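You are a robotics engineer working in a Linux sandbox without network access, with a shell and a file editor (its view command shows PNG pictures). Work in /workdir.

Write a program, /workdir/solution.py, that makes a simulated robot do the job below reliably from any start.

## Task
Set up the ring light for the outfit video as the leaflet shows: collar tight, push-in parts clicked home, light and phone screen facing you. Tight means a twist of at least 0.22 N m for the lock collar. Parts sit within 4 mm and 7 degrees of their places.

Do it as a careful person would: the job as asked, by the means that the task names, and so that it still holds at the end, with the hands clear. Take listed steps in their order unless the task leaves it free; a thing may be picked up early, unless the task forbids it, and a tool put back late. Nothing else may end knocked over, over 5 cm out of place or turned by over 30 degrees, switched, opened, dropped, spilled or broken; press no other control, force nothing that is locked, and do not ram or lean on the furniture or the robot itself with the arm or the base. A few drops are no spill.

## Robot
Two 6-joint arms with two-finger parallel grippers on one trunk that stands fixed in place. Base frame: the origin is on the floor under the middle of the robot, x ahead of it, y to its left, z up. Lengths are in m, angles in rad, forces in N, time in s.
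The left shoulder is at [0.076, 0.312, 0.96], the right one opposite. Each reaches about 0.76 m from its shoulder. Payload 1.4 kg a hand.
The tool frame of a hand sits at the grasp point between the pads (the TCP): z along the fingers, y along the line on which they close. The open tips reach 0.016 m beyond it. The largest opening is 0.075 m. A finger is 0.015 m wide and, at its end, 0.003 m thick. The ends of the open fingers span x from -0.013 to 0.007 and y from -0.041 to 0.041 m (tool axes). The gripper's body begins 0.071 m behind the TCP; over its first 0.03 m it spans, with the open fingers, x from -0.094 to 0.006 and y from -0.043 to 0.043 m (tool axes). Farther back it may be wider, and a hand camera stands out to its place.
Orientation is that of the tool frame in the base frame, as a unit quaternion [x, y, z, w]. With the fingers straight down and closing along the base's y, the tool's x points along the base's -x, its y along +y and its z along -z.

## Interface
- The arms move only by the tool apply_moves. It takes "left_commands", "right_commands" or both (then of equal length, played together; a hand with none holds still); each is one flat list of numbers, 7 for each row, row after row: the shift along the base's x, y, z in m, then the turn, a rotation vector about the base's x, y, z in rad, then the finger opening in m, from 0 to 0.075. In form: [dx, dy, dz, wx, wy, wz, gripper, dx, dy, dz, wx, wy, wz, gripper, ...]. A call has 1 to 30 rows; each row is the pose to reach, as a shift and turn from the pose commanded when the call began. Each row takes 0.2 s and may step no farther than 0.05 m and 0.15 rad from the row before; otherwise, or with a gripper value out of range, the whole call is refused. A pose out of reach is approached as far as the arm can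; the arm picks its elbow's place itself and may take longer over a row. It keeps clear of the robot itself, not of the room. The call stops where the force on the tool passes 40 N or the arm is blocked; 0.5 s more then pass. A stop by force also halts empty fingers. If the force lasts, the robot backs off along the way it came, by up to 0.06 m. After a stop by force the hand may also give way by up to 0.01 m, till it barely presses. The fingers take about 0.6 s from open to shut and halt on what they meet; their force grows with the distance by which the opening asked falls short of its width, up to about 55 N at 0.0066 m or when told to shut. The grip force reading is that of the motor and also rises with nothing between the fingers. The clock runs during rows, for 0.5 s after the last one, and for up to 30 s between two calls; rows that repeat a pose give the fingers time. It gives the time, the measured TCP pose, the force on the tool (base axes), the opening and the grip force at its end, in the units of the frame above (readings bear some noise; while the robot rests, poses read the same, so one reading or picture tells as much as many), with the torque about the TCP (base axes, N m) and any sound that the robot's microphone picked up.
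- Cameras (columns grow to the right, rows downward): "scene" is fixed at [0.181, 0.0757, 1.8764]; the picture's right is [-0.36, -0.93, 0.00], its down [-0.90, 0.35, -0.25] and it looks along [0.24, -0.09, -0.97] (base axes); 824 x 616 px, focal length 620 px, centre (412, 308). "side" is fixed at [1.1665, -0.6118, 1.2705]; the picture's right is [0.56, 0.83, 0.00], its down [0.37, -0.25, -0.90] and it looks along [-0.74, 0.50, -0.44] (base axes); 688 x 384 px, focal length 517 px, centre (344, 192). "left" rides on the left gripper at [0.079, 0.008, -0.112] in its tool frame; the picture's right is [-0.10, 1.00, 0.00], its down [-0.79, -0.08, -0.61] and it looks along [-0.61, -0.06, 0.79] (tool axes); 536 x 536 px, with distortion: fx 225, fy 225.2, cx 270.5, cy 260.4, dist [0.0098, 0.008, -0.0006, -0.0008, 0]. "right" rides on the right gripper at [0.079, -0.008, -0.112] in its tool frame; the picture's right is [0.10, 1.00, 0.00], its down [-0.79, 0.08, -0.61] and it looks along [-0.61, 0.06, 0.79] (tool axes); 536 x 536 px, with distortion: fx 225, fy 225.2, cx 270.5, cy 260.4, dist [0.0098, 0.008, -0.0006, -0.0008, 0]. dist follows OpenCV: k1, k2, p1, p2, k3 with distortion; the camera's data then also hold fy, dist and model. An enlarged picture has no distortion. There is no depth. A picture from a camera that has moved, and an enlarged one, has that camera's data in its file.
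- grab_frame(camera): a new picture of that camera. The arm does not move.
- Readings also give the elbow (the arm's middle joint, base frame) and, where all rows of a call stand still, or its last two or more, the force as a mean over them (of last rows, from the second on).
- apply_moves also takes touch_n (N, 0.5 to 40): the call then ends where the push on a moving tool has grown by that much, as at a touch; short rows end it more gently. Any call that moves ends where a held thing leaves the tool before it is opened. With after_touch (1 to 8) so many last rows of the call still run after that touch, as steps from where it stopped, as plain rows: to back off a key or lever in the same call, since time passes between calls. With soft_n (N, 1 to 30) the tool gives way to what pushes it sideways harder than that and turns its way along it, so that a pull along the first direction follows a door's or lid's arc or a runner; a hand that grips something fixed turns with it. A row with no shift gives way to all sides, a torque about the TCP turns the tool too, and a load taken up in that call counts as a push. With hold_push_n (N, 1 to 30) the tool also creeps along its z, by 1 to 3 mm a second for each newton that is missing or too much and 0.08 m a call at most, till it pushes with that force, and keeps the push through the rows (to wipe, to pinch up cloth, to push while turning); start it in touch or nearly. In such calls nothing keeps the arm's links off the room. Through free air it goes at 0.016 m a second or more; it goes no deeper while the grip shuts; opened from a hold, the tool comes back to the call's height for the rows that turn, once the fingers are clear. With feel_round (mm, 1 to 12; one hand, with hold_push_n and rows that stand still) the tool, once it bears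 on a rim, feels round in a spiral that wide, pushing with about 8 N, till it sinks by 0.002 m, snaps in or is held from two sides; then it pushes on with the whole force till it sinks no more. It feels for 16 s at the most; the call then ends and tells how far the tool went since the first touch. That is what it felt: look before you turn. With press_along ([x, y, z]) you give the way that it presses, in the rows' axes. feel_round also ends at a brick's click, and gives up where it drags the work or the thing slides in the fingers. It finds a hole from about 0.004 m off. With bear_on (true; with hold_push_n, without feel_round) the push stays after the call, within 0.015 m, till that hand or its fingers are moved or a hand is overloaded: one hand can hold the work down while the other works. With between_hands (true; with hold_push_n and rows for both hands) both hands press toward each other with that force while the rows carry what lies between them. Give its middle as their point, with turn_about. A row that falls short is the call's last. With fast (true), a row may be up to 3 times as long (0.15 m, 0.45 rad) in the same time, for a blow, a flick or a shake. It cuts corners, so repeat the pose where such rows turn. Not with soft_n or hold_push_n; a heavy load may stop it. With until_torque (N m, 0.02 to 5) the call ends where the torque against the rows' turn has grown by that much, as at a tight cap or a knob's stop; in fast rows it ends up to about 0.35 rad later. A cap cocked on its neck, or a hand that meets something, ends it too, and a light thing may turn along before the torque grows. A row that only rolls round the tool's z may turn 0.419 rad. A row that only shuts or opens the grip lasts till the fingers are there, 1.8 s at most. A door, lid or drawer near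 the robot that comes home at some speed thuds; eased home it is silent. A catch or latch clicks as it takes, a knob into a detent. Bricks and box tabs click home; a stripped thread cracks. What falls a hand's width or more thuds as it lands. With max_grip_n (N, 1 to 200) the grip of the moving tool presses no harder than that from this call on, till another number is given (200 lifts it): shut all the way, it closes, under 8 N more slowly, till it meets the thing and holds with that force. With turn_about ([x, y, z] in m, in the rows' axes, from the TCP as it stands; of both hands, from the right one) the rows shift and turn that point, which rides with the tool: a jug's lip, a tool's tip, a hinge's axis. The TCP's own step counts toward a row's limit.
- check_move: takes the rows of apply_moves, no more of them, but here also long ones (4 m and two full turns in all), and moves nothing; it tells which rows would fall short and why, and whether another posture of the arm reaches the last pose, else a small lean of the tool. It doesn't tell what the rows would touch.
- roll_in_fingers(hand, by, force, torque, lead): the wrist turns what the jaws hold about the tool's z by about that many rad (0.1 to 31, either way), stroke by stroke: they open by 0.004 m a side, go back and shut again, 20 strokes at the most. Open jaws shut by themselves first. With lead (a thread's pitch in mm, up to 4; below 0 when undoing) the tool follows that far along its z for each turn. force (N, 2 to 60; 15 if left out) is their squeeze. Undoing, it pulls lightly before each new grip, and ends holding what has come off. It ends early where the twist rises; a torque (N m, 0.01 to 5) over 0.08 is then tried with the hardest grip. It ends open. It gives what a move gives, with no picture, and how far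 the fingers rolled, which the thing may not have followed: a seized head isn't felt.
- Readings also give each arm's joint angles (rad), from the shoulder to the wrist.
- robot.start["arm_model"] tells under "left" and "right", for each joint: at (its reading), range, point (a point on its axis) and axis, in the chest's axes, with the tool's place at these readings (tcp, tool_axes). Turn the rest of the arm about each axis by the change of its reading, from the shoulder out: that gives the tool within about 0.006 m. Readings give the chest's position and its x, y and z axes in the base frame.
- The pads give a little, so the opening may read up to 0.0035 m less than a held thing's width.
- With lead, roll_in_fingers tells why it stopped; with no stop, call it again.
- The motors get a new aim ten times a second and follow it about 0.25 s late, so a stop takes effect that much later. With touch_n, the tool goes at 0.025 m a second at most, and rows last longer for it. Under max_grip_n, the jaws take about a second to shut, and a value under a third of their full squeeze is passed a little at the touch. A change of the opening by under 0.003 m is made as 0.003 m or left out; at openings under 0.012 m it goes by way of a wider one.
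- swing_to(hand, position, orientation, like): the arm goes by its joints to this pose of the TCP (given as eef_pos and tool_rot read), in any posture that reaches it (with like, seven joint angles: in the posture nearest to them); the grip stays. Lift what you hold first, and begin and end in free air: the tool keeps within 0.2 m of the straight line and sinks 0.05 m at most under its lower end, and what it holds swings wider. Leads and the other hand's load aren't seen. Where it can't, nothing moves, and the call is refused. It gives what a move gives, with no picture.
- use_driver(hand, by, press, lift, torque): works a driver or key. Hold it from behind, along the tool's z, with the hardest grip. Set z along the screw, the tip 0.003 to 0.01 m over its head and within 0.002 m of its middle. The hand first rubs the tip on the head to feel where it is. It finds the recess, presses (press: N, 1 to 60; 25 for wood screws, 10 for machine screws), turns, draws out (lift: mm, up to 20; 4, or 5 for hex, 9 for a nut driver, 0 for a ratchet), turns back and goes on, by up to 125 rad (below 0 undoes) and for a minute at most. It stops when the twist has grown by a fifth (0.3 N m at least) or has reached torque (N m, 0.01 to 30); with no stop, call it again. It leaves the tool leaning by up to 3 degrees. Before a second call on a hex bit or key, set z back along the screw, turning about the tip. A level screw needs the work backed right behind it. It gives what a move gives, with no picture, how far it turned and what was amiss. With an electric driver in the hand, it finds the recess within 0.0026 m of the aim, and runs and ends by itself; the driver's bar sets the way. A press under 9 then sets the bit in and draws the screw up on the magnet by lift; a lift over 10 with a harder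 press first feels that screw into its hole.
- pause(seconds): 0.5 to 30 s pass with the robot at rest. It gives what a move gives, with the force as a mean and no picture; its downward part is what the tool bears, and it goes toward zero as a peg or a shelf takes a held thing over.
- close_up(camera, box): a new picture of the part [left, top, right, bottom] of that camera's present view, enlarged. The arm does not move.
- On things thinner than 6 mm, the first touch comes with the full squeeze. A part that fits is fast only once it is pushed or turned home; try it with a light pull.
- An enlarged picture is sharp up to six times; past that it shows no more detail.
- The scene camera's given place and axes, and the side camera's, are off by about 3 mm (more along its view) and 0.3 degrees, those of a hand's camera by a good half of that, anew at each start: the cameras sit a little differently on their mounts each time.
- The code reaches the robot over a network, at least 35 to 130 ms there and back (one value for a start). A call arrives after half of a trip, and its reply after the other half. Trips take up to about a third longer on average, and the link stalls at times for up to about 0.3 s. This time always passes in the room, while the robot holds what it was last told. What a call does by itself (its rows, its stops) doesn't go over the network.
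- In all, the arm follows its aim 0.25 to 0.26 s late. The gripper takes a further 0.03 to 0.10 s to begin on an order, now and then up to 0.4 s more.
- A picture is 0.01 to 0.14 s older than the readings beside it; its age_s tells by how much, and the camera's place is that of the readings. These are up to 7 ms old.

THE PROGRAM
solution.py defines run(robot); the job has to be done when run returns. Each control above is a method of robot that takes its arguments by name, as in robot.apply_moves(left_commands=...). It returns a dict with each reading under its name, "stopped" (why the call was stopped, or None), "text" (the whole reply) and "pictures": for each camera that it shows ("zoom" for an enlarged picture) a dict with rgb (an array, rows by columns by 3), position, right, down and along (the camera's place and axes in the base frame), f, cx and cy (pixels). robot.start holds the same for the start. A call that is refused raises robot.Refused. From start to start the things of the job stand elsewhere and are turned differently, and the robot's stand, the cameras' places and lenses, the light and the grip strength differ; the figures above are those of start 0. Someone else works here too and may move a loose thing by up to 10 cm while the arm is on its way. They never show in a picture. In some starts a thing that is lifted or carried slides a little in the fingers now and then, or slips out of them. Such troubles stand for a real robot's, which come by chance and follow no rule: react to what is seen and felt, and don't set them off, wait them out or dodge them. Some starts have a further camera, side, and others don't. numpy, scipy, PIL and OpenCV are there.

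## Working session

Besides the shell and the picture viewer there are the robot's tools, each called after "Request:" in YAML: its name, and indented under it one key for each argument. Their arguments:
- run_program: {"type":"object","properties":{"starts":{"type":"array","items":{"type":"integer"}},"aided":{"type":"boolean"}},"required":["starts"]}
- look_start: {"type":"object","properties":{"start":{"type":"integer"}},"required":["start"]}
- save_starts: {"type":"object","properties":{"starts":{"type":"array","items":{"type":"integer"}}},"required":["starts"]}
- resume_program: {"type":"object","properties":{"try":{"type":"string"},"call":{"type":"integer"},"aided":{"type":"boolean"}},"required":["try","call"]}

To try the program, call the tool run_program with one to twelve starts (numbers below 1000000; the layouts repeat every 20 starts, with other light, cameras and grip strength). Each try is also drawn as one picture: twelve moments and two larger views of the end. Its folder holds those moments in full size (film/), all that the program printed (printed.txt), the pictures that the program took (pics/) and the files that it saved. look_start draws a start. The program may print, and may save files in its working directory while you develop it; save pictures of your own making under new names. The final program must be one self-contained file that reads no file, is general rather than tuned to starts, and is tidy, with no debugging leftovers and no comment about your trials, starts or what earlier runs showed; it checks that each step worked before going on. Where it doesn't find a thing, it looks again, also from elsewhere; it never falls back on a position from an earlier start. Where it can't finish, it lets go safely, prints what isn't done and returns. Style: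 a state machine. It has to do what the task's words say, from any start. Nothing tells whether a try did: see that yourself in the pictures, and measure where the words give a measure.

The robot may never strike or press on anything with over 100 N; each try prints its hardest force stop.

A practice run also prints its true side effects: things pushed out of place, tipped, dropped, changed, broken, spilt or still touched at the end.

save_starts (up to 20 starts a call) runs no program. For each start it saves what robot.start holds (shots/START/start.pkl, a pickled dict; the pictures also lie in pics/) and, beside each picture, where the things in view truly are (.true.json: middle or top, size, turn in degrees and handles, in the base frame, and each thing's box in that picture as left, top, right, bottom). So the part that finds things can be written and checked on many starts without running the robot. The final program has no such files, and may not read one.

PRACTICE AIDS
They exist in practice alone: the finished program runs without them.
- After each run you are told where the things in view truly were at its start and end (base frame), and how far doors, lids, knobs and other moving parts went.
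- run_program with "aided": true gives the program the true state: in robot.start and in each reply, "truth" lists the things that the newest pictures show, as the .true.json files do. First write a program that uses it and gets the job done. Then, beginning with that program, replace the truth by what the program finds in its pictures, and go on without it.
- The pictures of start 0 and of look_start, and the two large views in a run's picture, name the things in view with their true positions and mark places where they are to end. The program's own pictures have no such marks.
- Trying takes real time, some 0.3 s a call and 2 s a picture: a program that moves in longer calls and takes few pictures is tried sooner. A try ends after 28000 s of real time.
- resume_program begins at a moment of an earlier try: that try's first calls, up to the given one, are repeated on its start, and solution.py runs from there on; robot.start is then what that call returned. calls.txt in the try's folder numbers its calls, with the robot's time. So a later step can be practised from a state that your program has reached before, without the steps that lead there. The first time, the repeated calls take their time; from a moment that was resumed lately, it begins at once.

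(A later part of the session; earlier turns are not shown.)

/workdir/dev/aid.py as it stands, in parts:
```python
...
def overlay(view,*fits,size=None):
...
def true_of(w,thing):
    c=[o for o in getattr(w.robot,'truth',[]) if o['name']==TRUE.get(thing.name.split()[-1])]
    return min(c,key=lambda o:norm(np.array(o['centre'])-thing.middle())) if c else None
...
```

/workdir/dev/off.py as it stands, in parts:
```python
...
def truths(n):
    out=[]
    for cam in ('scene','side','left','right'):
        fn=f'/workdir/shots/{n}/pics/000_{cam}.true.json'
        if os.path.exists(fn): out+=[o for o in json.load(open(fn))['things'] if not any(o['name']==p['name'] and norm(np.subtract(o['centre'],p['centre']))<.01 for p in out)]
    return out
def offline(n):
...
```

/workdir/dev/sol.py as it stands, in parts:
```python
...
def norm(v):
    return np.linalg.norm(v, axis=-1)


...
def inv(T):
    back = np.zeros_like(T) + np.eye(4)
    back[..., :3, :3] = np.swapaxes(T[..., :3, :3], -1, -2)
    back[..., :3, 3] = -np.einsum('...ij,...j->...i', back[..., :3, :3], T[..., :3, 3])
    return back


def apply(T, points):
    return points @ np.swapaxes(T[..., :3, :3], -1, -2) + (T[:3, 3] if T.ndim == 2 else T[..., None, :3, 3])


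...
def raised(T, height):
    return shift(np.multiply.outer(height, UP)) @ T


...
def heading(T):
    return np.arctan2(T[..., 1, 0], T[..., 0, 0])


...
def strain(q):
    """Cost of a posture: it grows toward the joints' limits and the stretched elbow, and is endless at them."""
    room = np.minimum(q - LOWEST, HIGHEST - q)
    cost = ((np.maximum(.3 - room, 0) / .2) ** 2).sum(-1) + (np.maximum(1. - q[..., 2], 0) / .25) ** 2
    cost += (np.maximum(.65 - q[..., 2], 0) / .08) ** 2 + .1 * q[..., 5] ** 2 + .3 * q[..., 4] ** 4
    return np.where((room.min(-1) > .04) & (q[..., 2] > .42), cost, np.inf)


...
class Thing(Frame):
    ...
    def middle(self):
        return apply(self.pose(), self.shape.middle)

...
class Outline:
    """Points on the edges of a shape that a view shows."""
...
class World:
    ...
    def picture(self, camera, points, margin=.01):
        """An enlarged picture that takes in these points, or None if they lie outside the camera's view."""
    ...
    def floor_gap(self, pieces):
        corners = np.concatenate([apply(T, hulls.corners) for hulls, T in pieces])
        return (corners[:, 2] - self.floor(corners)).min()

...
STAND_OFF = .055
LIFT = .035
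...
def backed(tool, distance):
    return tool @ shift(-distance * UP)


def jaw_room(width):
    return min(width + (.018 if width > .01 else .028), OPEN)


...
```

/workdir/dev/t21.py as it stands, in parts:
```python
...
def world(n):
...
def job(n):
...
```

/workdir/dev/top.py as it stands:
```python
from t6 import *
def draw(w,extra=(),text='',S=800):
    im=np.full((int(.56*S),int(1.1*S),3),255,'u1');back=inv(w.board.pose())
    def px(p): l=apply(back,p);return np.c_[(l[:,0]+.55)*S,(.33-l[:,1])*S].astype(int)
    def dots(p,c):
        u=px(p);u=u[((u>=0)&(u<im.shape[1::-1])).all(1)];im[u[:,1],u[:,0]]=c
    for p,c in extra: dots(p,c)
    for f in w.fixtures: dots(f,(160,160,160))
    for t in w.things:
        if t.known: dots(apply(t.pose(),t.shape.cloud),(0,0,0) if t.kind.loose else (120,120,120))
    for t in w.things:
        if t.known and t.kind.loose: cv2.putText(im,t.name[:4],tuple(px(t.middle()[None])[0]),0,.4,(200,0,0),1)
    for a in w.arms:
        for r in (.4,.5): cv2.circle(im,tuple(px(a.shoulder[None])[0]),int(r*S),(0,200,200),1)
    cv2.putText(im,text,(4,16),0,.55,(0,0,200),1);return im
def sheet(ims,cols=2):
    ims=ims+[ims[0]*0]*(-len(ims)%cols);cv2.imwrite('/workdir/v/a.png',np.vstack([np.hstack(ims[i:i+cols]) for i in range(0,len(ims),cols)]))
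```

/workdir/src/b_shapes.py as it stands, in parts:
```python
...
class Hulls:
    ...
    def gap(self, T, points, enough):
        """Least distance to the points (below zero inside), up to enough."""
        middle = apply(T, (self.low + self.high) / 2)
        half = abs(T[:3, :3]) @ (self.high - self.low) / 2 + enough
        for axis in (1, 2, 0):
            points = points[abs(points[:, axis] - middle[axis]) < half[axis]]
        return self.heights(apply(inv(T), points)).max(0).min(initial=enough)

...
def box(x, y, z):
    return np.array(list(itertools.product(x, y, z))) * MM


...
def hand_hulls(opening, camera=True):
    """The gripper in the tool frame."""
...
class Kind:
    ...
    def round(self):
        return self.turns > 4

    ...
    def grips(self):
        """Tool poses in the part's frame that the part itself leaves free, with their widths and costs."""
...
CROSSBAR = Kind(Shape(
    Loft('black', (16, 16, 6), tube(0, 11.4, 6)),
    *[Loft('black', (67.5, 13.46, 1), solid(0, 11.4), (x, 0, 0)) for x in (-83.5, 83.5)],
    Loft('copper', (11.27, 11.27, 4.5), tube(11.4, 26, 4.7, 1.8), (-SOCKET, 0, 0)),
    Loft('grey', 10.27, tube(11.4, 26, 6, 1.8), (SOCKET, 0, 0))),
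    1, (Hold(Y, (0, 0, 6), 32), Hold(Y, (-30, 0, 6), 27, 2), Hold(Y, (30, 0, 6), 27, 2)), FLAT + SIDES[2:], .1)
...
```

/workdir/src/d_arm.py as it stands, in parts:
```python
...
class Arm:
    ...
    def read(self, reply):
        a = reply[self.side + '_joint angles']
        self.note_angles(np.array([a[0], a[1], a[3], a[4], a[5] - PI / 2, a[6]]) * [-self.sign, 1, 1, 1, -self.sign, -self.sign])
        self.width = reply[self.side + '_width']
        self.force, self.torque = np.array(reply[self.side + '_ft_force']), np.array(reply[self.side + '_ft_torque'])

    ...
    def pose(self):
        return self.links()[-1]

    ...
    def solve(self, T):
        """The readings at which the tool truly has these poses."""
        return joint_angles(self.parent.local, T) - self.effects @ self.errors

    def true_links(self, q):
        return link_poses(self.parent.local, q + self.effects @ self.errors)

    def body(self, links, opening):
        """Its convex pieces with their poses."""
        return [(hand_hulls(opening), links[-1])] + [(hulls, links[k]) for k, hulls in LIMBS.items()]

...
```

```bash
cd /workdir/dev; cat > t22.py <<'EOF'
"""why do grips fail at the pick?"""
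from t21 import *
def why(w,thing,top=6):
    G,W,C=thing.kind.grips;T=thing.pose();B=inv(w.board.pose())
    print('==',thing.name,'mid',(thing.middle()*1e3).round(),'board',(apply(B,thing.middle())*1e3).round(),'axes',T[:3,:3].T.round(2).tolist(),'low',((apply(T,thing.shape.cloud)[:,2]).min()*1e3).round())
    rows=[]
    for arm in w.arms:
        tools=T@G;st=strain(arm.solve(tools));st2=np.maximum(strain(arm.solve(backed(tools,STAND_OFF))),strain(arm.solve(raised(tools,LIFT))))
        ok=np.flatnonzero(np.isfinite(st)&(tools[:,2,2]<.25));print(arm.side,'reach',len(ok),'with approach',np.isfinite(st2[ok]).sum())
        for k in ok:
            gaps={'floor':w.floor_gap([(hand_hulls(W[k]),tools[k])])}
            for tool in (tools[k],backed(tools[k],STAND_OFF)):
                pieces=arm.body(arm.true_links(arm.solve(tool)),jaw_room(W[k]))
                for name,cl in [(t.name,apply(t.pose(),t.shape.cloud)) for t in w.things if t.known and t is not thing]+[('fix%d'%i,f) for i,f in enumerate(w.fixtures)]:
                    gaps[name]=min(gaps.get(name,1),*(h.gap(at,cl,.012) for h,at in pieces))
            g=min(gaps,key=gaps.get);rows.append((-min(gaps[g],.005)*1e3+.2*min(st[k]+.3*st2[k],50),arm.side,k,'w%.0f c%.1f st%.1f/%.1f tilt%.0f'%(W[k]*1e3,C[k],st[k],st2[k],np.degrees(np.arccos(-tools[k,2,2]))),{n:round(float(v)*1e3,1) for n,v in gaps.items() if v<.008}))
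    for r in sorted(rows,key=lambda r:r[0])[:top]: print('  ',*r[1:])
if __name__=='__main__':
    for a in sys.argv[1:]:
        n,name=a.split(':');A,w=world(int(n));print(n);why(w,[t for k,t in A.parts.items() if k.startswith(name)][0],4)
EOF
export OMP_NUM_THREADS=1; python t22.py 31:cross 39:cross 22:cross 23:cross 22:mic 27:remote 21:remote 26:battery 39:second 27:wind
```

```text
31
== crossbar mid [312. 280. 732.] board [-284. -183.    3.] axes [[0.02, 1.0, -0.0], [-1.0, 0.02, 0.04], [0.04, 0.0, 1.0]] low 718.0
left reach 126 with approach 116
right reach 14 with approach 14
   left 144 w27 c2.6 st0.2/0.2 tilt2 {'floor': -10.5, 'board': -1.8}
   left 120 w27 c2.6 st0.2/0.2 tilt2 {'floor': -10.5, 'board': -1.8}
   left 220 w27 c2.6 st0.2/0.2 tilt2 {'floor': -10.6, 'board': -0.4}
   left 248 w27 c2.6 st0.2/0.2 tilt2 {'floor': -10.6, 'board': -0.4}
39
== crossbar mid [327. 130. 733.] board [-126. -189.    4.] axes [[-0.03, 1.0, 0.0], [-1.0, -0.03, 0.01], [0.01, -0.0, 1.0]] low 720.0
left reach 92 with approach 91
right reach 44 with approach 41
   left 144 w27 c2.6 st0.1/0.1 tilt1 {'floor': -0.2, 'board': -0.7}
   right 120 w27 c2.6 st0.9/1.7 tilt1 {'floor': -0.2, 'board': -0.8}
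   left 193 w27 c2.6 st0.1/0.1 tilt10 {'floor': -1.3, 'board': -0.3}
   right 117 w27 c2.6 st0.0/0.0 tilt10 {'floor': -1.3, 'board': -0.6}
22
== crossbar mid [355.  25. 746.] board [ -56. -157.   17.] axes [[0.27, 0.96, 0.04], [-0.94, 0.27, -0.19], [-0.2, 0.01, 0.98]] low 725.0
left reach 101 with approach 98
right reach 64 with approach 61
   right 28 w32 c0.6 st0.0/0.0 tilt13 {'floor': 6.8}
   right 123 w27 c2.6 st0.0/0.0 tilt13 {'floor': 5.0}
   right 25 w32 c0.6 st0.0/0.0 tilt11 {'floor': 7.4}
   right 120 w27 c2.6 st0.0/0.0 tilt11 {'floor': 5.6}
23
== crossbar mid [369. 120. 748.] board [-209. -124.   19.] axes [[-0.35, 0.94, -0.02], [-0.93, -0.34, 0.13], [0.11, 0.07, 0.99]] low 730.0
left reach 71 with approach 69
right reach 41 with approach 41
   left 46 w32 c0.6 st0.0/0.0 tilt7 {'floor': 3.5}
   left 248 w27 c2.6 st0.1/0.1 tilt7 {'floor': 3.1, 'board': 6.8}
   left 49 w32 c0.6 st0.0/0.0 tilt11 {'floor': 2.7, 'board': 7.6}
   left 87 w32 c0.6 st0.1/0.1 tilt14 {'floor': 2.4, 'board': 7.1}
22
== microphone mid [ 686. -258.  733.] board [210. 189.   4.] axes [[0.06, -0.09, 0.99], [-0.85, -0.52, -0.0], [0.52, -0.85, -0.11]] low 719.0
left reach 0 with approach 0
right reach 755 with approach 629
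   right 3551 w20 c0.9 st1.3/1.4 tilt30 {'floor': -1.2, 'board': -1.2, 'leaflet': 0.2}
   right 2243 w22 c0.6 st0.1/0.1 tilt37 {'floor': -0.7, 'board': -2.2}
   right 2246 w22 c0.6 st0.2/0.3 tilt32 {'floor': -0.0, 'board': -2.1}
   right 2126 w22 c0.6 st1.5/1.7 tilt41 {'floor': 1.1, 'board': -1.9, 'base': 6.8}
27
== remote mid [ 748. -162.  741.] board [164. 199.  12.] axes [[-0.11, 0.64, 0.76], [-0.23, -0.76, 0.61], [0.97, -0.11, 0.23]] low 720.0
left reach 0 with approach 0
right reach 55 with approach 45
   right 533 w32 c1.6 st4.5/1.9 tilt66 {'floor': -5.9, 'board': -5.9, 'windshield': -10.6}
   right 532 w32 c1.1 st10.2/3.1 tilt66 {'floor': -7.8, 'board': -5.1, 'windshield': -10.4}
   right 98 w32 c0.6 st2.9/1.3 tilt71 {'floor': -18.9, 'board': -4.6, 'leaflet': -2.4, 'windshield': -9.7}
   right 314 w32 c0.9 st0.8/0.3 tilt71 {'floor': -21.7, 'board': -6.0, 'leaflet': -0.4, 'windshield': -10.2}
21
== remote mid [ 724. -359.  728.] board [244. 224.  -1.] axes [[0.52, -0.86, -0.0], [0.03, 0.01, 1.0], [-0.86, -0.52, 0.03]] low 721.0
left reach 0 with approach 0
right reach 47 with approach 47
   right 203 w32 c0.6 st6.0/5.4 tilt48 {'floor': -0.3}
   right 202 w32 c0.1 st11.2/9.4 tilt48 {'floor': -3.3}
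   right 200 w32 c0.6 st0.2/0.1 tilt58 {'floor': -20.8, 'collar': -5.9}
   right 416 w32 c0.9 st0.6/0.4 tilt58 {'floor': -21.1, 'collar': -4.0}
26
== battery mid [ 582. -340.  729.] board [189.  71.   0.] axes [[0.62, -0.77, 0.16], [0.76, 0.64, 0.14], [-0.21, 0.04, 0.98]] low 711.0
left reach 0 with approach 0
right reach 99 with approach 96
   right 191 w40 c0.6 st0.1/0.1 tilt12 {'floor': -5.3, 'board': -0.2}
   right 272 w50 c0.6 st0.1/0.1 tilt12 {'floor': -5.5, 'board': 7.9}
   right 188 w40 c0.6 st0.1/0.1 tilt20 {'floor': -6.2, 'board': -0.2}
   right 269 w50 c0.6 st0.1/0.1 tilt21 {'floor': -6.4}
39
== second battery mid [ 665. -133.  743.] board [134. 152.  14.] axes [[-1.0, 0.06, -0.02], [-0.06, -1.0, -0.01], [-0.02, -0.0, 1.0]] low 730.0
left reach 0 with approach 0
right reach 36 with approach 30
   right 418 w50 c0.1 st0.0/0.0 tilt51 {'floor': 7.4, 'board': 5.9}
   right 419 w50 c0.6 st0.0/0.0 tilt51 {}
   right 422 w50 c0.6 st0.0/0.1 tilt41 {}
   right 421 w50 c0.1 st0.1/0.1 tilt41 {'floor': 6.9, 'board': 7.6}
27
== windshield mid [ 662. -268.  748.] board [270. 113.  19.] axes [[-0.02, -0.07, 1.0], [0.19, 0.98, 0.08], [-0.98, 0.19, -0.0]] low 730.0
left reach 0 with approach 0
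right reach 294 with approach 203
   right 719 w36 c0.6 st0.0/0.0 tilt40 {'floor': 7.9}
   right 830 w36 c0.6 st0.0/0.0 tilt46 {'floor': 5.6, 'battery': 5.9}
   right 833 w36 c0.6 st0.2/0.3 tilt37 {'floor': 5.8}
   right 722 w36 c0.6 st0.4/0.6 tilt31 {}
```

```bash
cd /workdir/dev; cat > /tmp/t.py <<'EOF'
from t21 import *
ims=[]
for n,name in ((27,'remote'),(21,'remote'),(38,'remote'),(31,'crossbar'),(39,'crossbar'),(22,'microphone')):
    A,w=world(n);t=A.parts[name]
    for a in w.arms: a.read(w.robot.moved)
    o=true_of(w,t);print(n,{k:v for k,v in o.items() if k in('centre','size','yaw','tilt','own_size','top_z','bottom_z')})
    v=w.picture(w.scene,t.middle()+box(*[(-1,1)]*3)*(70 if name!='crossbar' else 130));ims.append(cv2.resize(overlay(v,Outline(v,t.shape,t.pose())),(618,462))[:,:,::-1])
sheet(ims,3)
o=[o for o in truths(7) if o['name']=='shutter remote'];print(o)
EOF
PYTHONPATH=. python /tmp/t.py
```

```text
Traceback (most recent call last):
  File "/tmp/t.py", line 1, in <module>
    from t21 import *
  File "/workdir/dev/t21.py", line 2, in <module>
    from top import *
  File "/workdir/dev/top.py", line 1, in <module>
    from t6 import *
  File "/workdir/dev/t6.py", line 1, in <module>
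    from off import *
  File "/workdir/dev/off.py", line 2, in <module>
    from aid import *
  File "/workdir/dev/aid.py", line 1, in <module>
    from sol import *
  File "/workdir/dev/sol.py", line 13, in <module>
    import cv2
ModuleNotFoundError: No module named 'cv2'
```

View /workdir/v/a.png

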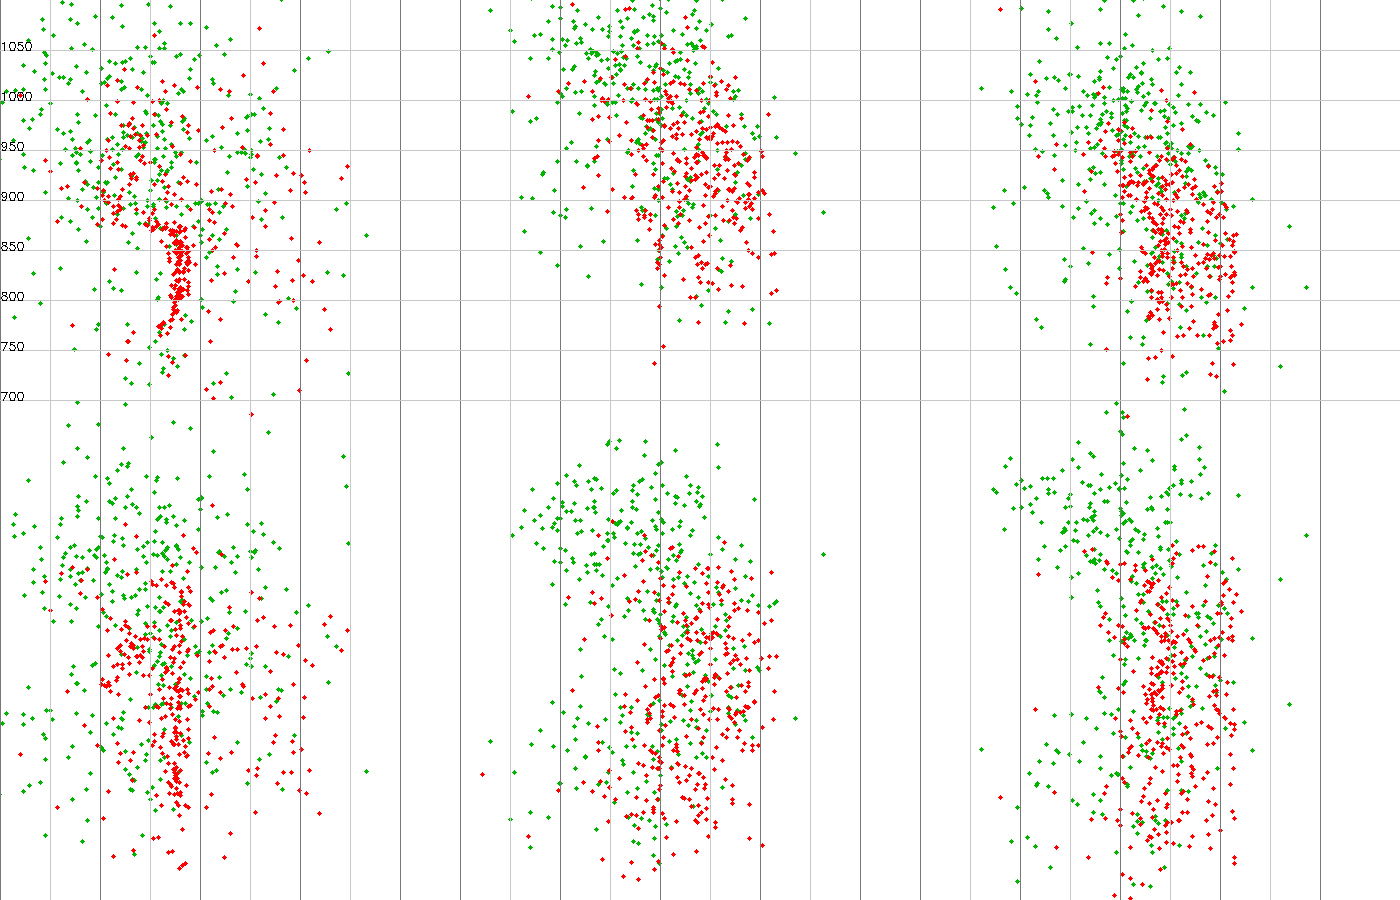

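```bash
cd /workdir/dev; echo $PYTHONPATH; cat > py <<'EOF'
#!/bin/bash
cd /workdir/dev; OMP_NUM_THREADS=1 PYTHONPATH=/workdir/dev:$PYTHONPATH exec python "$@"
EOF
chmod +x py; ./py /tmp/t.py
```

```text
27 {'centre': [0.742, -0.155, 0.747], 'size': [0.032, 0.014, 0.052], 'yaw': -178.0, 'tilt': 54}
21 {'centre': [0.732, -0.355, 0.727], 'size': [0.032, 0.014, 0.052], 'yaw': 121.0, 'tilt': 90}
38 {'centre': [0.762, -0.326, 0.746], 'size': [0.032, 0.014, 0.052], 'yaw': -93.0, 'tilt': 0}
31 {'centre': [0.322, 0.283, 0.733], 'size': [0.302, 0.032, 0.026], 'yaw': 89.0, 'tilt': 0}
39 {'centre': [0.318, 0.127, 0.733], 'size': [0.302, 0.032, 0.026], 'yaw': 92.0, 'tilt': 0}
22 {'centre': [0.697, -0.26, 0.731], 'size': [0.022, 0.022, 0.078], 'yaw': 29.0, 'tilt': 90}
[{'name': 'shutter remote', 'centre': [0.742, -0.155, 0.747], 'size': [0.032, 0.014, 0.052], 'yaw': -178.0, 'tilt': 54, 'foot_top_z': [0.719, 0.775], 'box': [576, 317, 606, 337]}]
```

View /workdir/v/a.png

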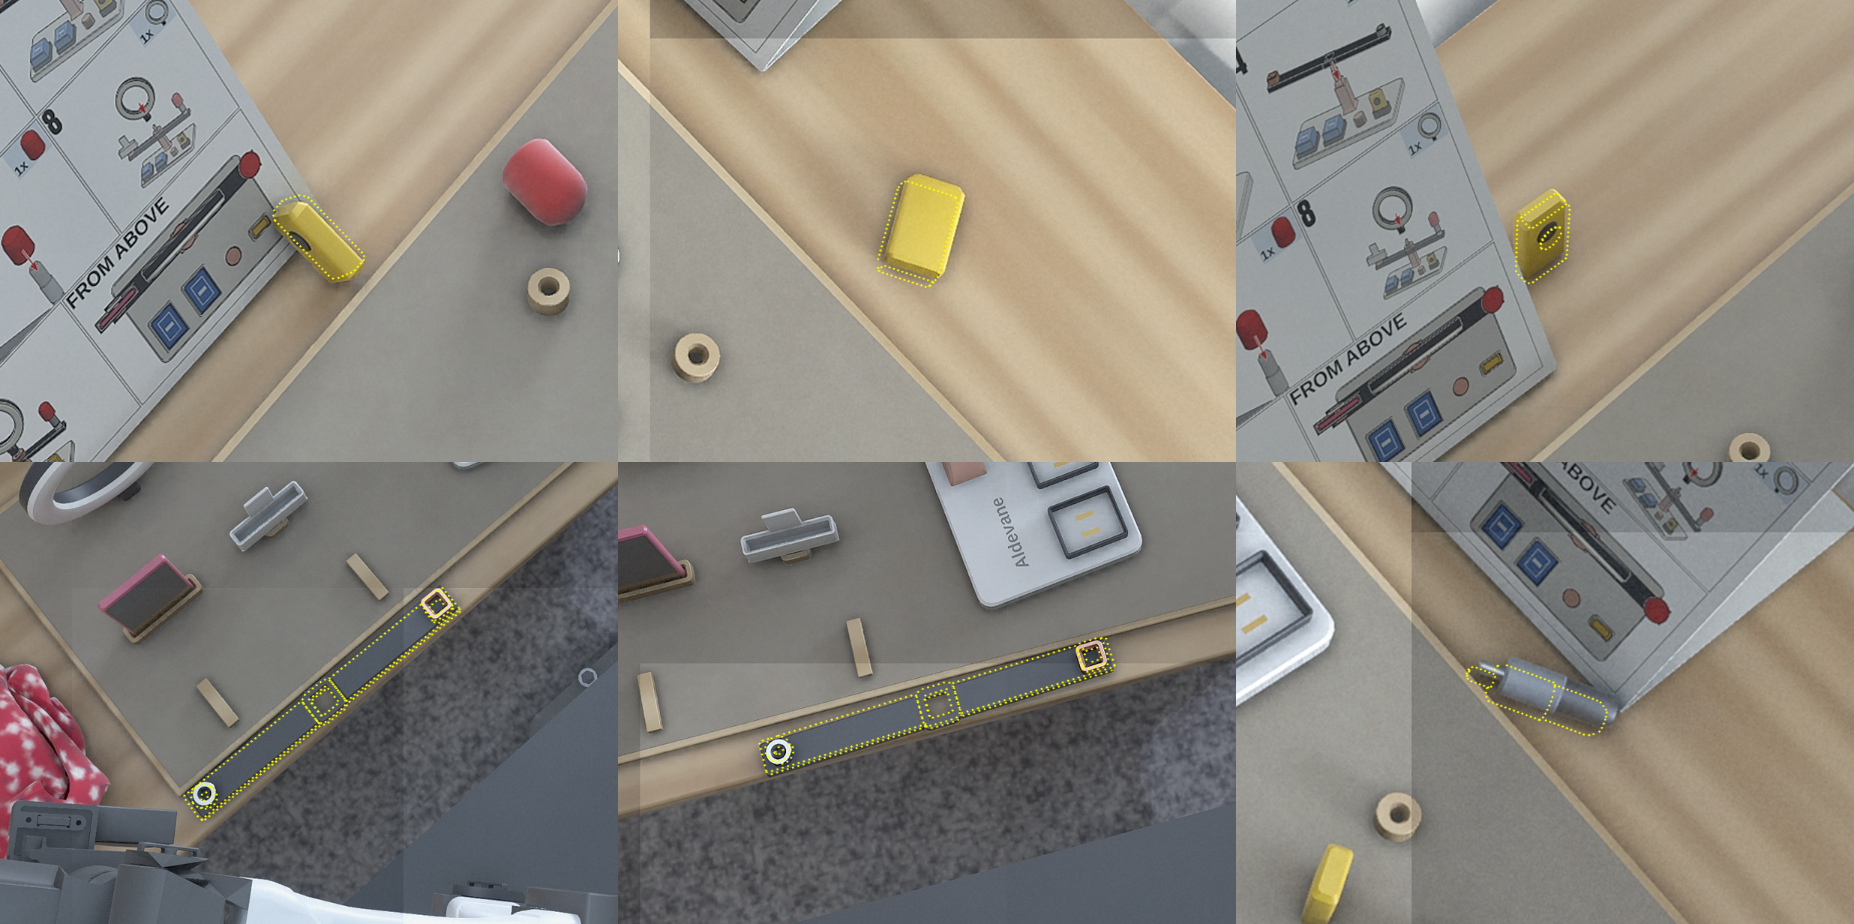

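```bash
cd /workdir/dev; cat > /tmp/t.py <<'EOF'
from t21 import *
P={}
im=np.full((800,1400,3),255,'u1');px=lambda p:(int((p[0]+.6)*1150),int((.4-p[1])*1150))
col=dict(base=(0,0,0),crossbar=(120,120,120),battery=(255,0,0),remote=(0,200,220),knob=(0,120,255),collar=(200,0,200),windshield=(0,0,255),microphone=(0,160,0))
for n in range(20):
    w,T=offline(n);B=inv(w.board.pose());s=f'{n} board {(w.board.pose()[:2,3]*1e3).round()} {np.degrees(heading(w.board.pose())):.0f} r:'
    for name,t in T.items():
        k=name.split()[-1]
        if k in col:
            p=apply(B,t.middle());r=min(norm((t.middle()-a.shoulder)[:2]) for a in w.arms);cv2.circle(im,px(p),5,col[k],-1);cv2.putText(im,str(n),px(p+.004),0,.4,col[k],1)
            if r>.58: s+=f' {k[:4]} {r*1e3:.0f}'
    print(s)
cv2.rectangle(im,px((-.44,-.165)),px((.44,.165)),(0,0,0),1)
for i,(k,c) in enumerate(col.items()): cv2.putText(im,k,(10,20+20*i),0,.6,c,2)
cv2.imwrite('/workdir/v/a.png',im)
print([o for o in truths(0) if 'table' in o['name'] or 'desk' in o['name']], [o['name'] for o in truths(0)])
EOF
./py /tmp/t.py
```

```text
0 board [505.   0.] -90 r: micr 613
1 board [ 505. -113.] -89 r: remo 674
2 board [517. -39.] -93 r: micr 638
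3 board [497. -86.] -89 r: knob 603
4 board [455.   0.] -90 r:
5 board [ 545. -148.] -90 r: wind 612
6 board [ 505. -150.] -90 r: micr 627
7 board [545.   4.] -90 r: remo 697 wind 600
8 board [502.   5.] -91 r: remo 595 micr 589
9 board [487.  -5.] -90 r: wind 587
10 board [505. -50.] -90 r: batt 596
11 board [505.   0.] -90 r: batt 627 knob 601
12 board [519. -83.] -89 r: remo 631
13 board [464.  10.] -87 r:
14 board [515.  48.] -92 r: batt 584
15 board [454. -65.] -89 r:
16 board [460.   9.] -88 r:
17 board [555. -50.] -90 r: remo 618 coll 666 micr 656
18 board [496. -97.] -89 r: remo 702
19 board [505.   0.] -90 r: batt 620
[] ['light stand base', 'shutter remote', 'crossbar', 'phone', 'battery pack', 'battery pack', 'dimmer knob', 'lock collar', 'ring light', 'phone cradle', 'microphone', 'microphone windshield', 'floral shorts']
```

View /workdir/v/a.png

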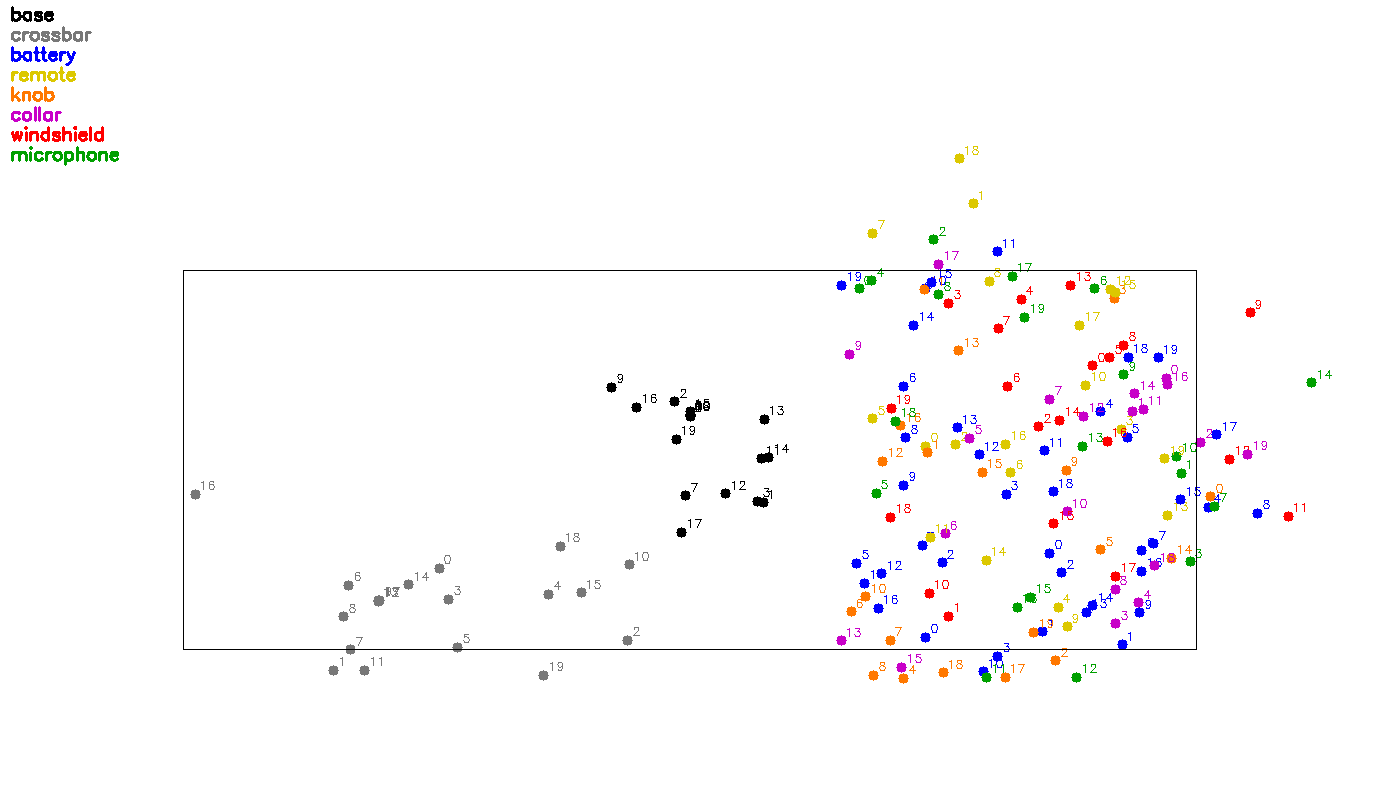

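```bash
cd /workdir/dev; cat > /tmp/t.py <<'EOF'
from t22 import *
import t21
ims=[]
def gapsat(P,place,choice):
    w=P.world;arm,k=P.arms[choice//len(P.grips)],choice%len(P.grips);tool=P.poses[place]@P.grips[k];gaps={'floor':w.floor_gap([(hand_hulls(P.widths[k]),tool)])}
    for T in (tool,backed(tool,STAND_OFF),raised(tool,P.rises[place])):
        pieces=arm.body(arm.true_links(arm.solve(T)),jaw_room(P.widths[k]))
        for name,cl in [(t.name,apply(t.pose(),t.shape.cloud)) for t in w.things if t.known and t is not P.thing]+[('fix%d'%i,f) for i,f in enumerate(w.fixtures)]:
            gaps[name]=min(gaps.get(name,1),*(h.gap(at,cl,.012) for h,at in pieces))
    return '%s c%.1f st%.1f w%.0f '%(arm.side,P.costs[place,choice],strain(arm.solve(tool)),P.widths[k]*1e3)+str({n:round(float(v)*1e3,1) for n,v in gaps.items() if v<.008})
old=aid._plan
def pl(P,*a):
    leg=old(P,*a)
    if P.thing.kind is CROSSBAR:
        for a_,c,b in P.chain: print('   ',gapsat(P,a_,c),'->',gapsat(P,b,c))
        ims.append(draw(P.world,[(apply(P.poses[P.chain[0][2]],CROSSBAR.shape.cloud),(0,0,255))],S=560))
    return leg
aid._plan=pl
for n in (22,23,30,32,36): job(n)
sheet(ims,3)
EOF
./py /tmp/t.py
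```

```text
    right c0.9 st0.0 w32 {'floor': 6.8} -> right c30.5 st3.3 w32 {'floor': -1.1}
    right c26.5 st3.3 w32 {'floor': -1.1} -> right c3.0 st2.1 w32 {}
22 <cros 31:r13>10> r34 r12 batt 2:r9>10 seco 2:r1>0 remo 1:r10>10 knob 6:r10>10 cros 30:r10>10 coll 2:r15>20 crad 1:l19>20 micr 58:r30>31,r10>80 wind 2:r53>40 ring 2:l40>41 phon 2:l19>20  cpu15
    left c2.5 st0.0 w32 {'floor': 3.5} -> left c3.1 st0.1 w32 {'floor': 6.0, 'board': 5.0}
    left c1.6 st0.1 w32 {'floor': 6.0, 'board': 5.0} -> left c15.5 st0.0 w32 {'floor': -0.0}
    right c20.3 st2.0 w27 {'floor': -0.0} -> right c1.7 st0.1 w27 {}
23 <cros 6:l7>0> r23 batt 1:r0>0 seco 1:r13>10 remo 0:r10>10 knob 4:r40>40 cros 45:l0>0,r0>0 coll 3:r0>0 crad 2:l30>30 micr 4:r29>65 wind 4:r16>85 ring 3:l52>52 phon 2:l40>40  cpu8
    left c3.7 st0.1 w32 {'floor': 2.6} -> left c4.2 st0.1 w32 {'floor': 4.9, 'board': 3.6}
    left c1.6 st0.1 w32 {'floor': 6.0, 'board': 5.0} -> left c2.5 st0.3 w32 {'floor': 6.0, 'board': 5.0}
    left c5.1 st0.3 w32 {'floor': 2.9, 'board': 2.5, 'phone': 5.5} -> left c0.8 st0.1 w32 {}
30 <cros 8:l10>10> <knob 3:r1>0> r12 batt 2:r40>40 seco 1:r7>10 remo 7:r20>20,r10>10 knob 4:r10>10 cros 16:l0>0,l40>40 coll 2:r0>0 crad 1:l20>20 micr 5:r40>50 wind 1:r32>40 ring 2:l46>46 phon 2:l40>40  cpu12
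    right c10.8 st0.2 w27 {'floor': 1.0} -> right c2.1 st0.3 w27 {}
32 <seco 1:r1>0> <knob 2:r5>5> r24 batt 2:r11>10 seco 2:r0>0 remo 2:r50>50 knob 4:r20>20 cros 13:r42>40 coll 2:r10>20 crad 2:l30>30 micr 12:r16>85 wind 2:r42>50 ring 3:l52>52 phon 2:l40>40  cpu11
    left c11.1 st0.0 w27 {'floor': 0.9, 'phone': 1.9} -> left c1.6 st0.1 w27 {}
36 <batt 2:r11>10> r31 batt 2:r0>0 seco 2:r1>0 remo 1:r0>0 knob 4:r11>10 cros 13:l21>20 coll 2:r10>10 crad 1:l10>10 micr 4:r9>80 wind 1:r39>30 ring 2:l37>37 phon 1:l19>20  cpu9
```

View /workdir/v/a.png

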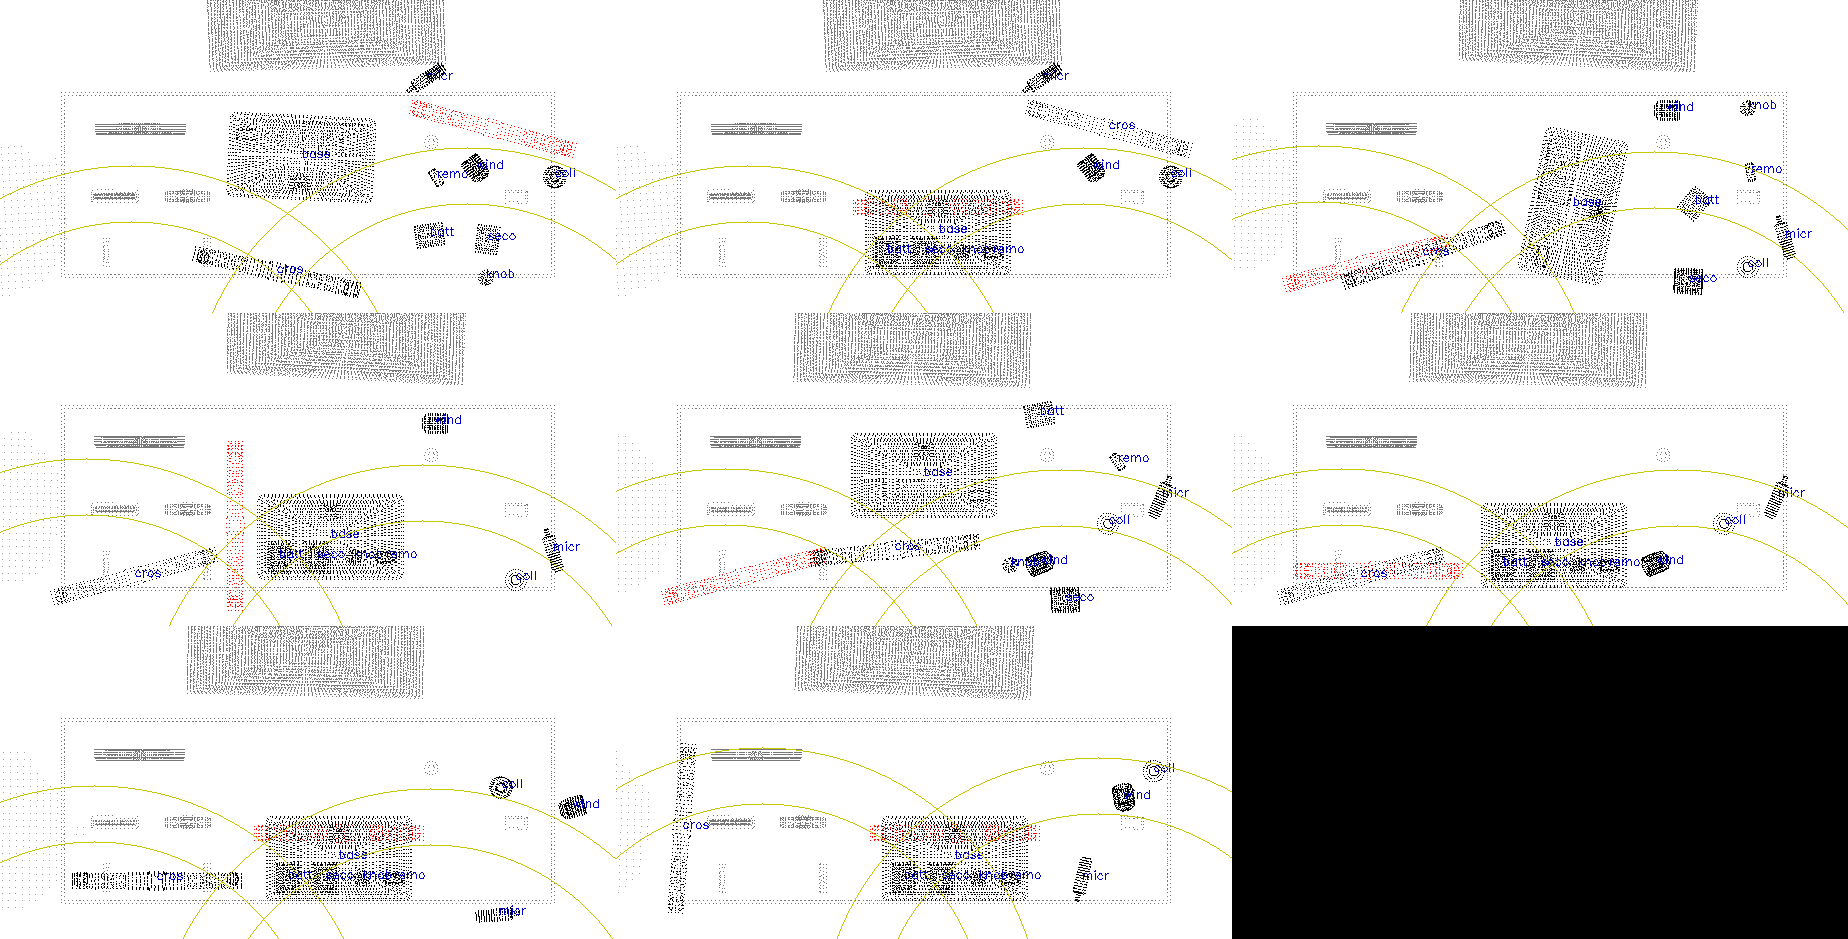

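```bash
cd /workdir; sed -n 1,150p src/c_world.py
```

```text
# ---------------------------------------------------------------------------------------------------------------------
# What is known: one Kalman filter over the arms' errors, the cameras' mounts and the things' poses

class Filter:
    def __init__(self):
        self.cov = np.zeros((0, 0))
        self.members = []

    def join(self, member, spread):
        start = len(self.cov)
        self.cov = np.pad(self.cov, (0, len(spread)))
        self.members.append(member)
        member.slot = slice(start, len(self.cov))
        self.renew(member.slot, spread)

    def renew(self, slot, spread, keep=0.):
        self.cov[slot] *= keep
        self.cov[:, slot] *= keep
        self.cov[slot, slot] += np.diag(np.square(spread)) * (1 - keep ** 2)

    def rows(self, node, other, about):
        """How the state moves node against other, as a twist about a point."""
        rows = np.zeros((6, len(self.cov)))
        for frame, sign in ((node, 1), (other, -1)):
            while frame:
                rows[:, frame.slot] += sign * frame.twists()
                frame = frame.parent
        return adjoint(shift(-about)) @ rows

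    def spread(self, node, other, about):
        rows = self.rows(node, other, about)
        return rows @ self.cov @ rows.T

    def learn(self, node, other, T, about, weight, pull=0.):
        """Take in that node was measured at T, given other's present pose, with this information on its twist."""
        before = other.pose() if other else np.eye(4)
        total = np.zeros(len(self.cov))
        for _ in range(3):
            moved = (other.pose() if other else np.eye(4)) @ inv(before)
            centre, back = apply(moved, about), np.kron(np.eye(2), moved[:3, :3].T)
            rows = back @ self.rows(node, other, centre)
            miss = back @ untwist(moved @ T @ inv(node.pose()), centre) + rows @ total
            gain = self.cov @ rows.T @ np.linalg.inv(np.eye(6) + weight @ rows @ self.cov @ rows.T)
            step = gain @ (pull + weight @ miss) - total
            total += step
            for member in self.members:
                member.correct(step[member.slot])
        self.cov -= gain @ weight @ rows @ self.cov
        self.cov = (self.cov + self.cov.T) / 2


class Frame:
    """A pose that is carried by a parent (None: the room) and estimated."""

    def __init__(self, state, parent, local, spread):
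        self.state, self.parent, self.local = state, parent, local
        state.join(self, spread)

    def pose(self):
        return self.parent.pose() @ self.local if self.parent else self.local

    def twists(self):
        return adjoint(self.pose())

    def correct(self, step):
        self.local = self.local @ twist(step)

    def hang_on(self, parent):
        """Let another frame carry it from now on."""
        T = self.pose()
        change = np.eye(len(self.state.cov))
        change[self.slot] = adjoint(inv(T)) @ self.state.rows(self, parent, ORIGIN)
        self.state.cov = change @ self.state.cov @ change.T
        self.parent, self.local = parent, inv(parent.pose()) @ T if parent else T


class Thing(Frame):
    known = examined = False
    bother = 0.

    def __init__(self, state, name, kind):
        super().__init__(state, None, np.eye(4), np.zeros(6))
        self.name, self.kind, self.shape = name, kind, kind.shape

    def middle(self):
        return apply(self.pose(), self.shape.middle)

    def carrier(self):
        """The arm that holds it or what it sits on, if any."""
        frame = self.parent
        while isinstance(frame, Thing):
            frame = frame.parent
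        return frame

    def rides_on(self, other):
        return self.parent is other or isinstance(self.parent, Thing) and self.parent.rides_on(other)

    def loosen(self, mm, degrees, axes=None, about=None):
        """Allow that it has moved by about so much, along and about these axes (the room's if none are given)."""
        frame = np.eye(4) if axes is None else axes.copy()
        frame[:3, 3] = self.middle() if about is None else about
        A = adjoint(inv(self.pose()) @ frame) * np.r_[np.ones(3) * mm * MM, np.ones(3) * np.radians(degrees)]
        self.state.cov[self.slot, self.slot] += A @ A.T

    def jolt(self, mm):
        """Allow that any point of it has moved by about so much."""
        self.loosen(mm, np.degrees(self.shape.sway(mm)), self.pose())

    def spin_toward(self, direction):
        """Choose a round thing's frame so that its x axis leans this way."""
        if self.kind.round:
            x, y = direction @ self.pose()[:3, :2]
            spin = turn(2, np.arctan2(y, x))
            self.local = self.local @ spin
            self.state.cov[self.slot] = adjoint(spin.T) @ self.state.cov[self.slot]
            self.state.cov[:, self.slot] = self.state.cov[:, self.slot] @ adjoint(spin)

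    def allow(self, move, about):
        """Allow that it has made about this move, a twist about a point."""
        local = adjoint(inv(self.pose()) @ shift(about)) @ move
        self.state.cov[self.slot, self.slot] += np.outer(local, local)

    def put(self, T, mm, degrees, parent=None):
        """Forget where it was and take it to be at T."""
        self.parent, self.local, self.known = parent, inv(parent.pose()) @ T if parent else T, True
        self.state.renew(self.slot, np.zeros(6))
        self.loosen(mm, degrees)

    def tie(self, other, T, mm, degrees, axes=None, about=None):
        """Take in that it lies at T, as far as these spreads go (inf: no word on that direction)."""
        A = np.kron(np.eye(2), np.eye(3) if axes is None else axes[:3, :3])
        A = A / np.r_[np.ones(3) * mm * MM, np.ones(3) * np.radians(degrees)]
        self.state.learn(self, other, T, self.middle() if about is None else about, A @ A.T)


# ---------------------------------------------------------------------------------------------------------------------
# Pictures: fitting a model's edges

NEAREST = .05
FEW_POINTS = 25


class View:
    """A picture with its camera's pose."""

    def __init__(self, picture, camera):
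        self.rgb, self.camera, self.T = picture['rgb'], camera, camera.pose()
        self.f, self.centre = float(picture['f']), np.array([picture['cx'], picture['cy']], float)
        self.size = np.array(self.rgb.shape[1::-1])
        self.soft = cv2.GaussianBlur(self.rgb.astype('f4'), (0, 0), .9) + 25
```

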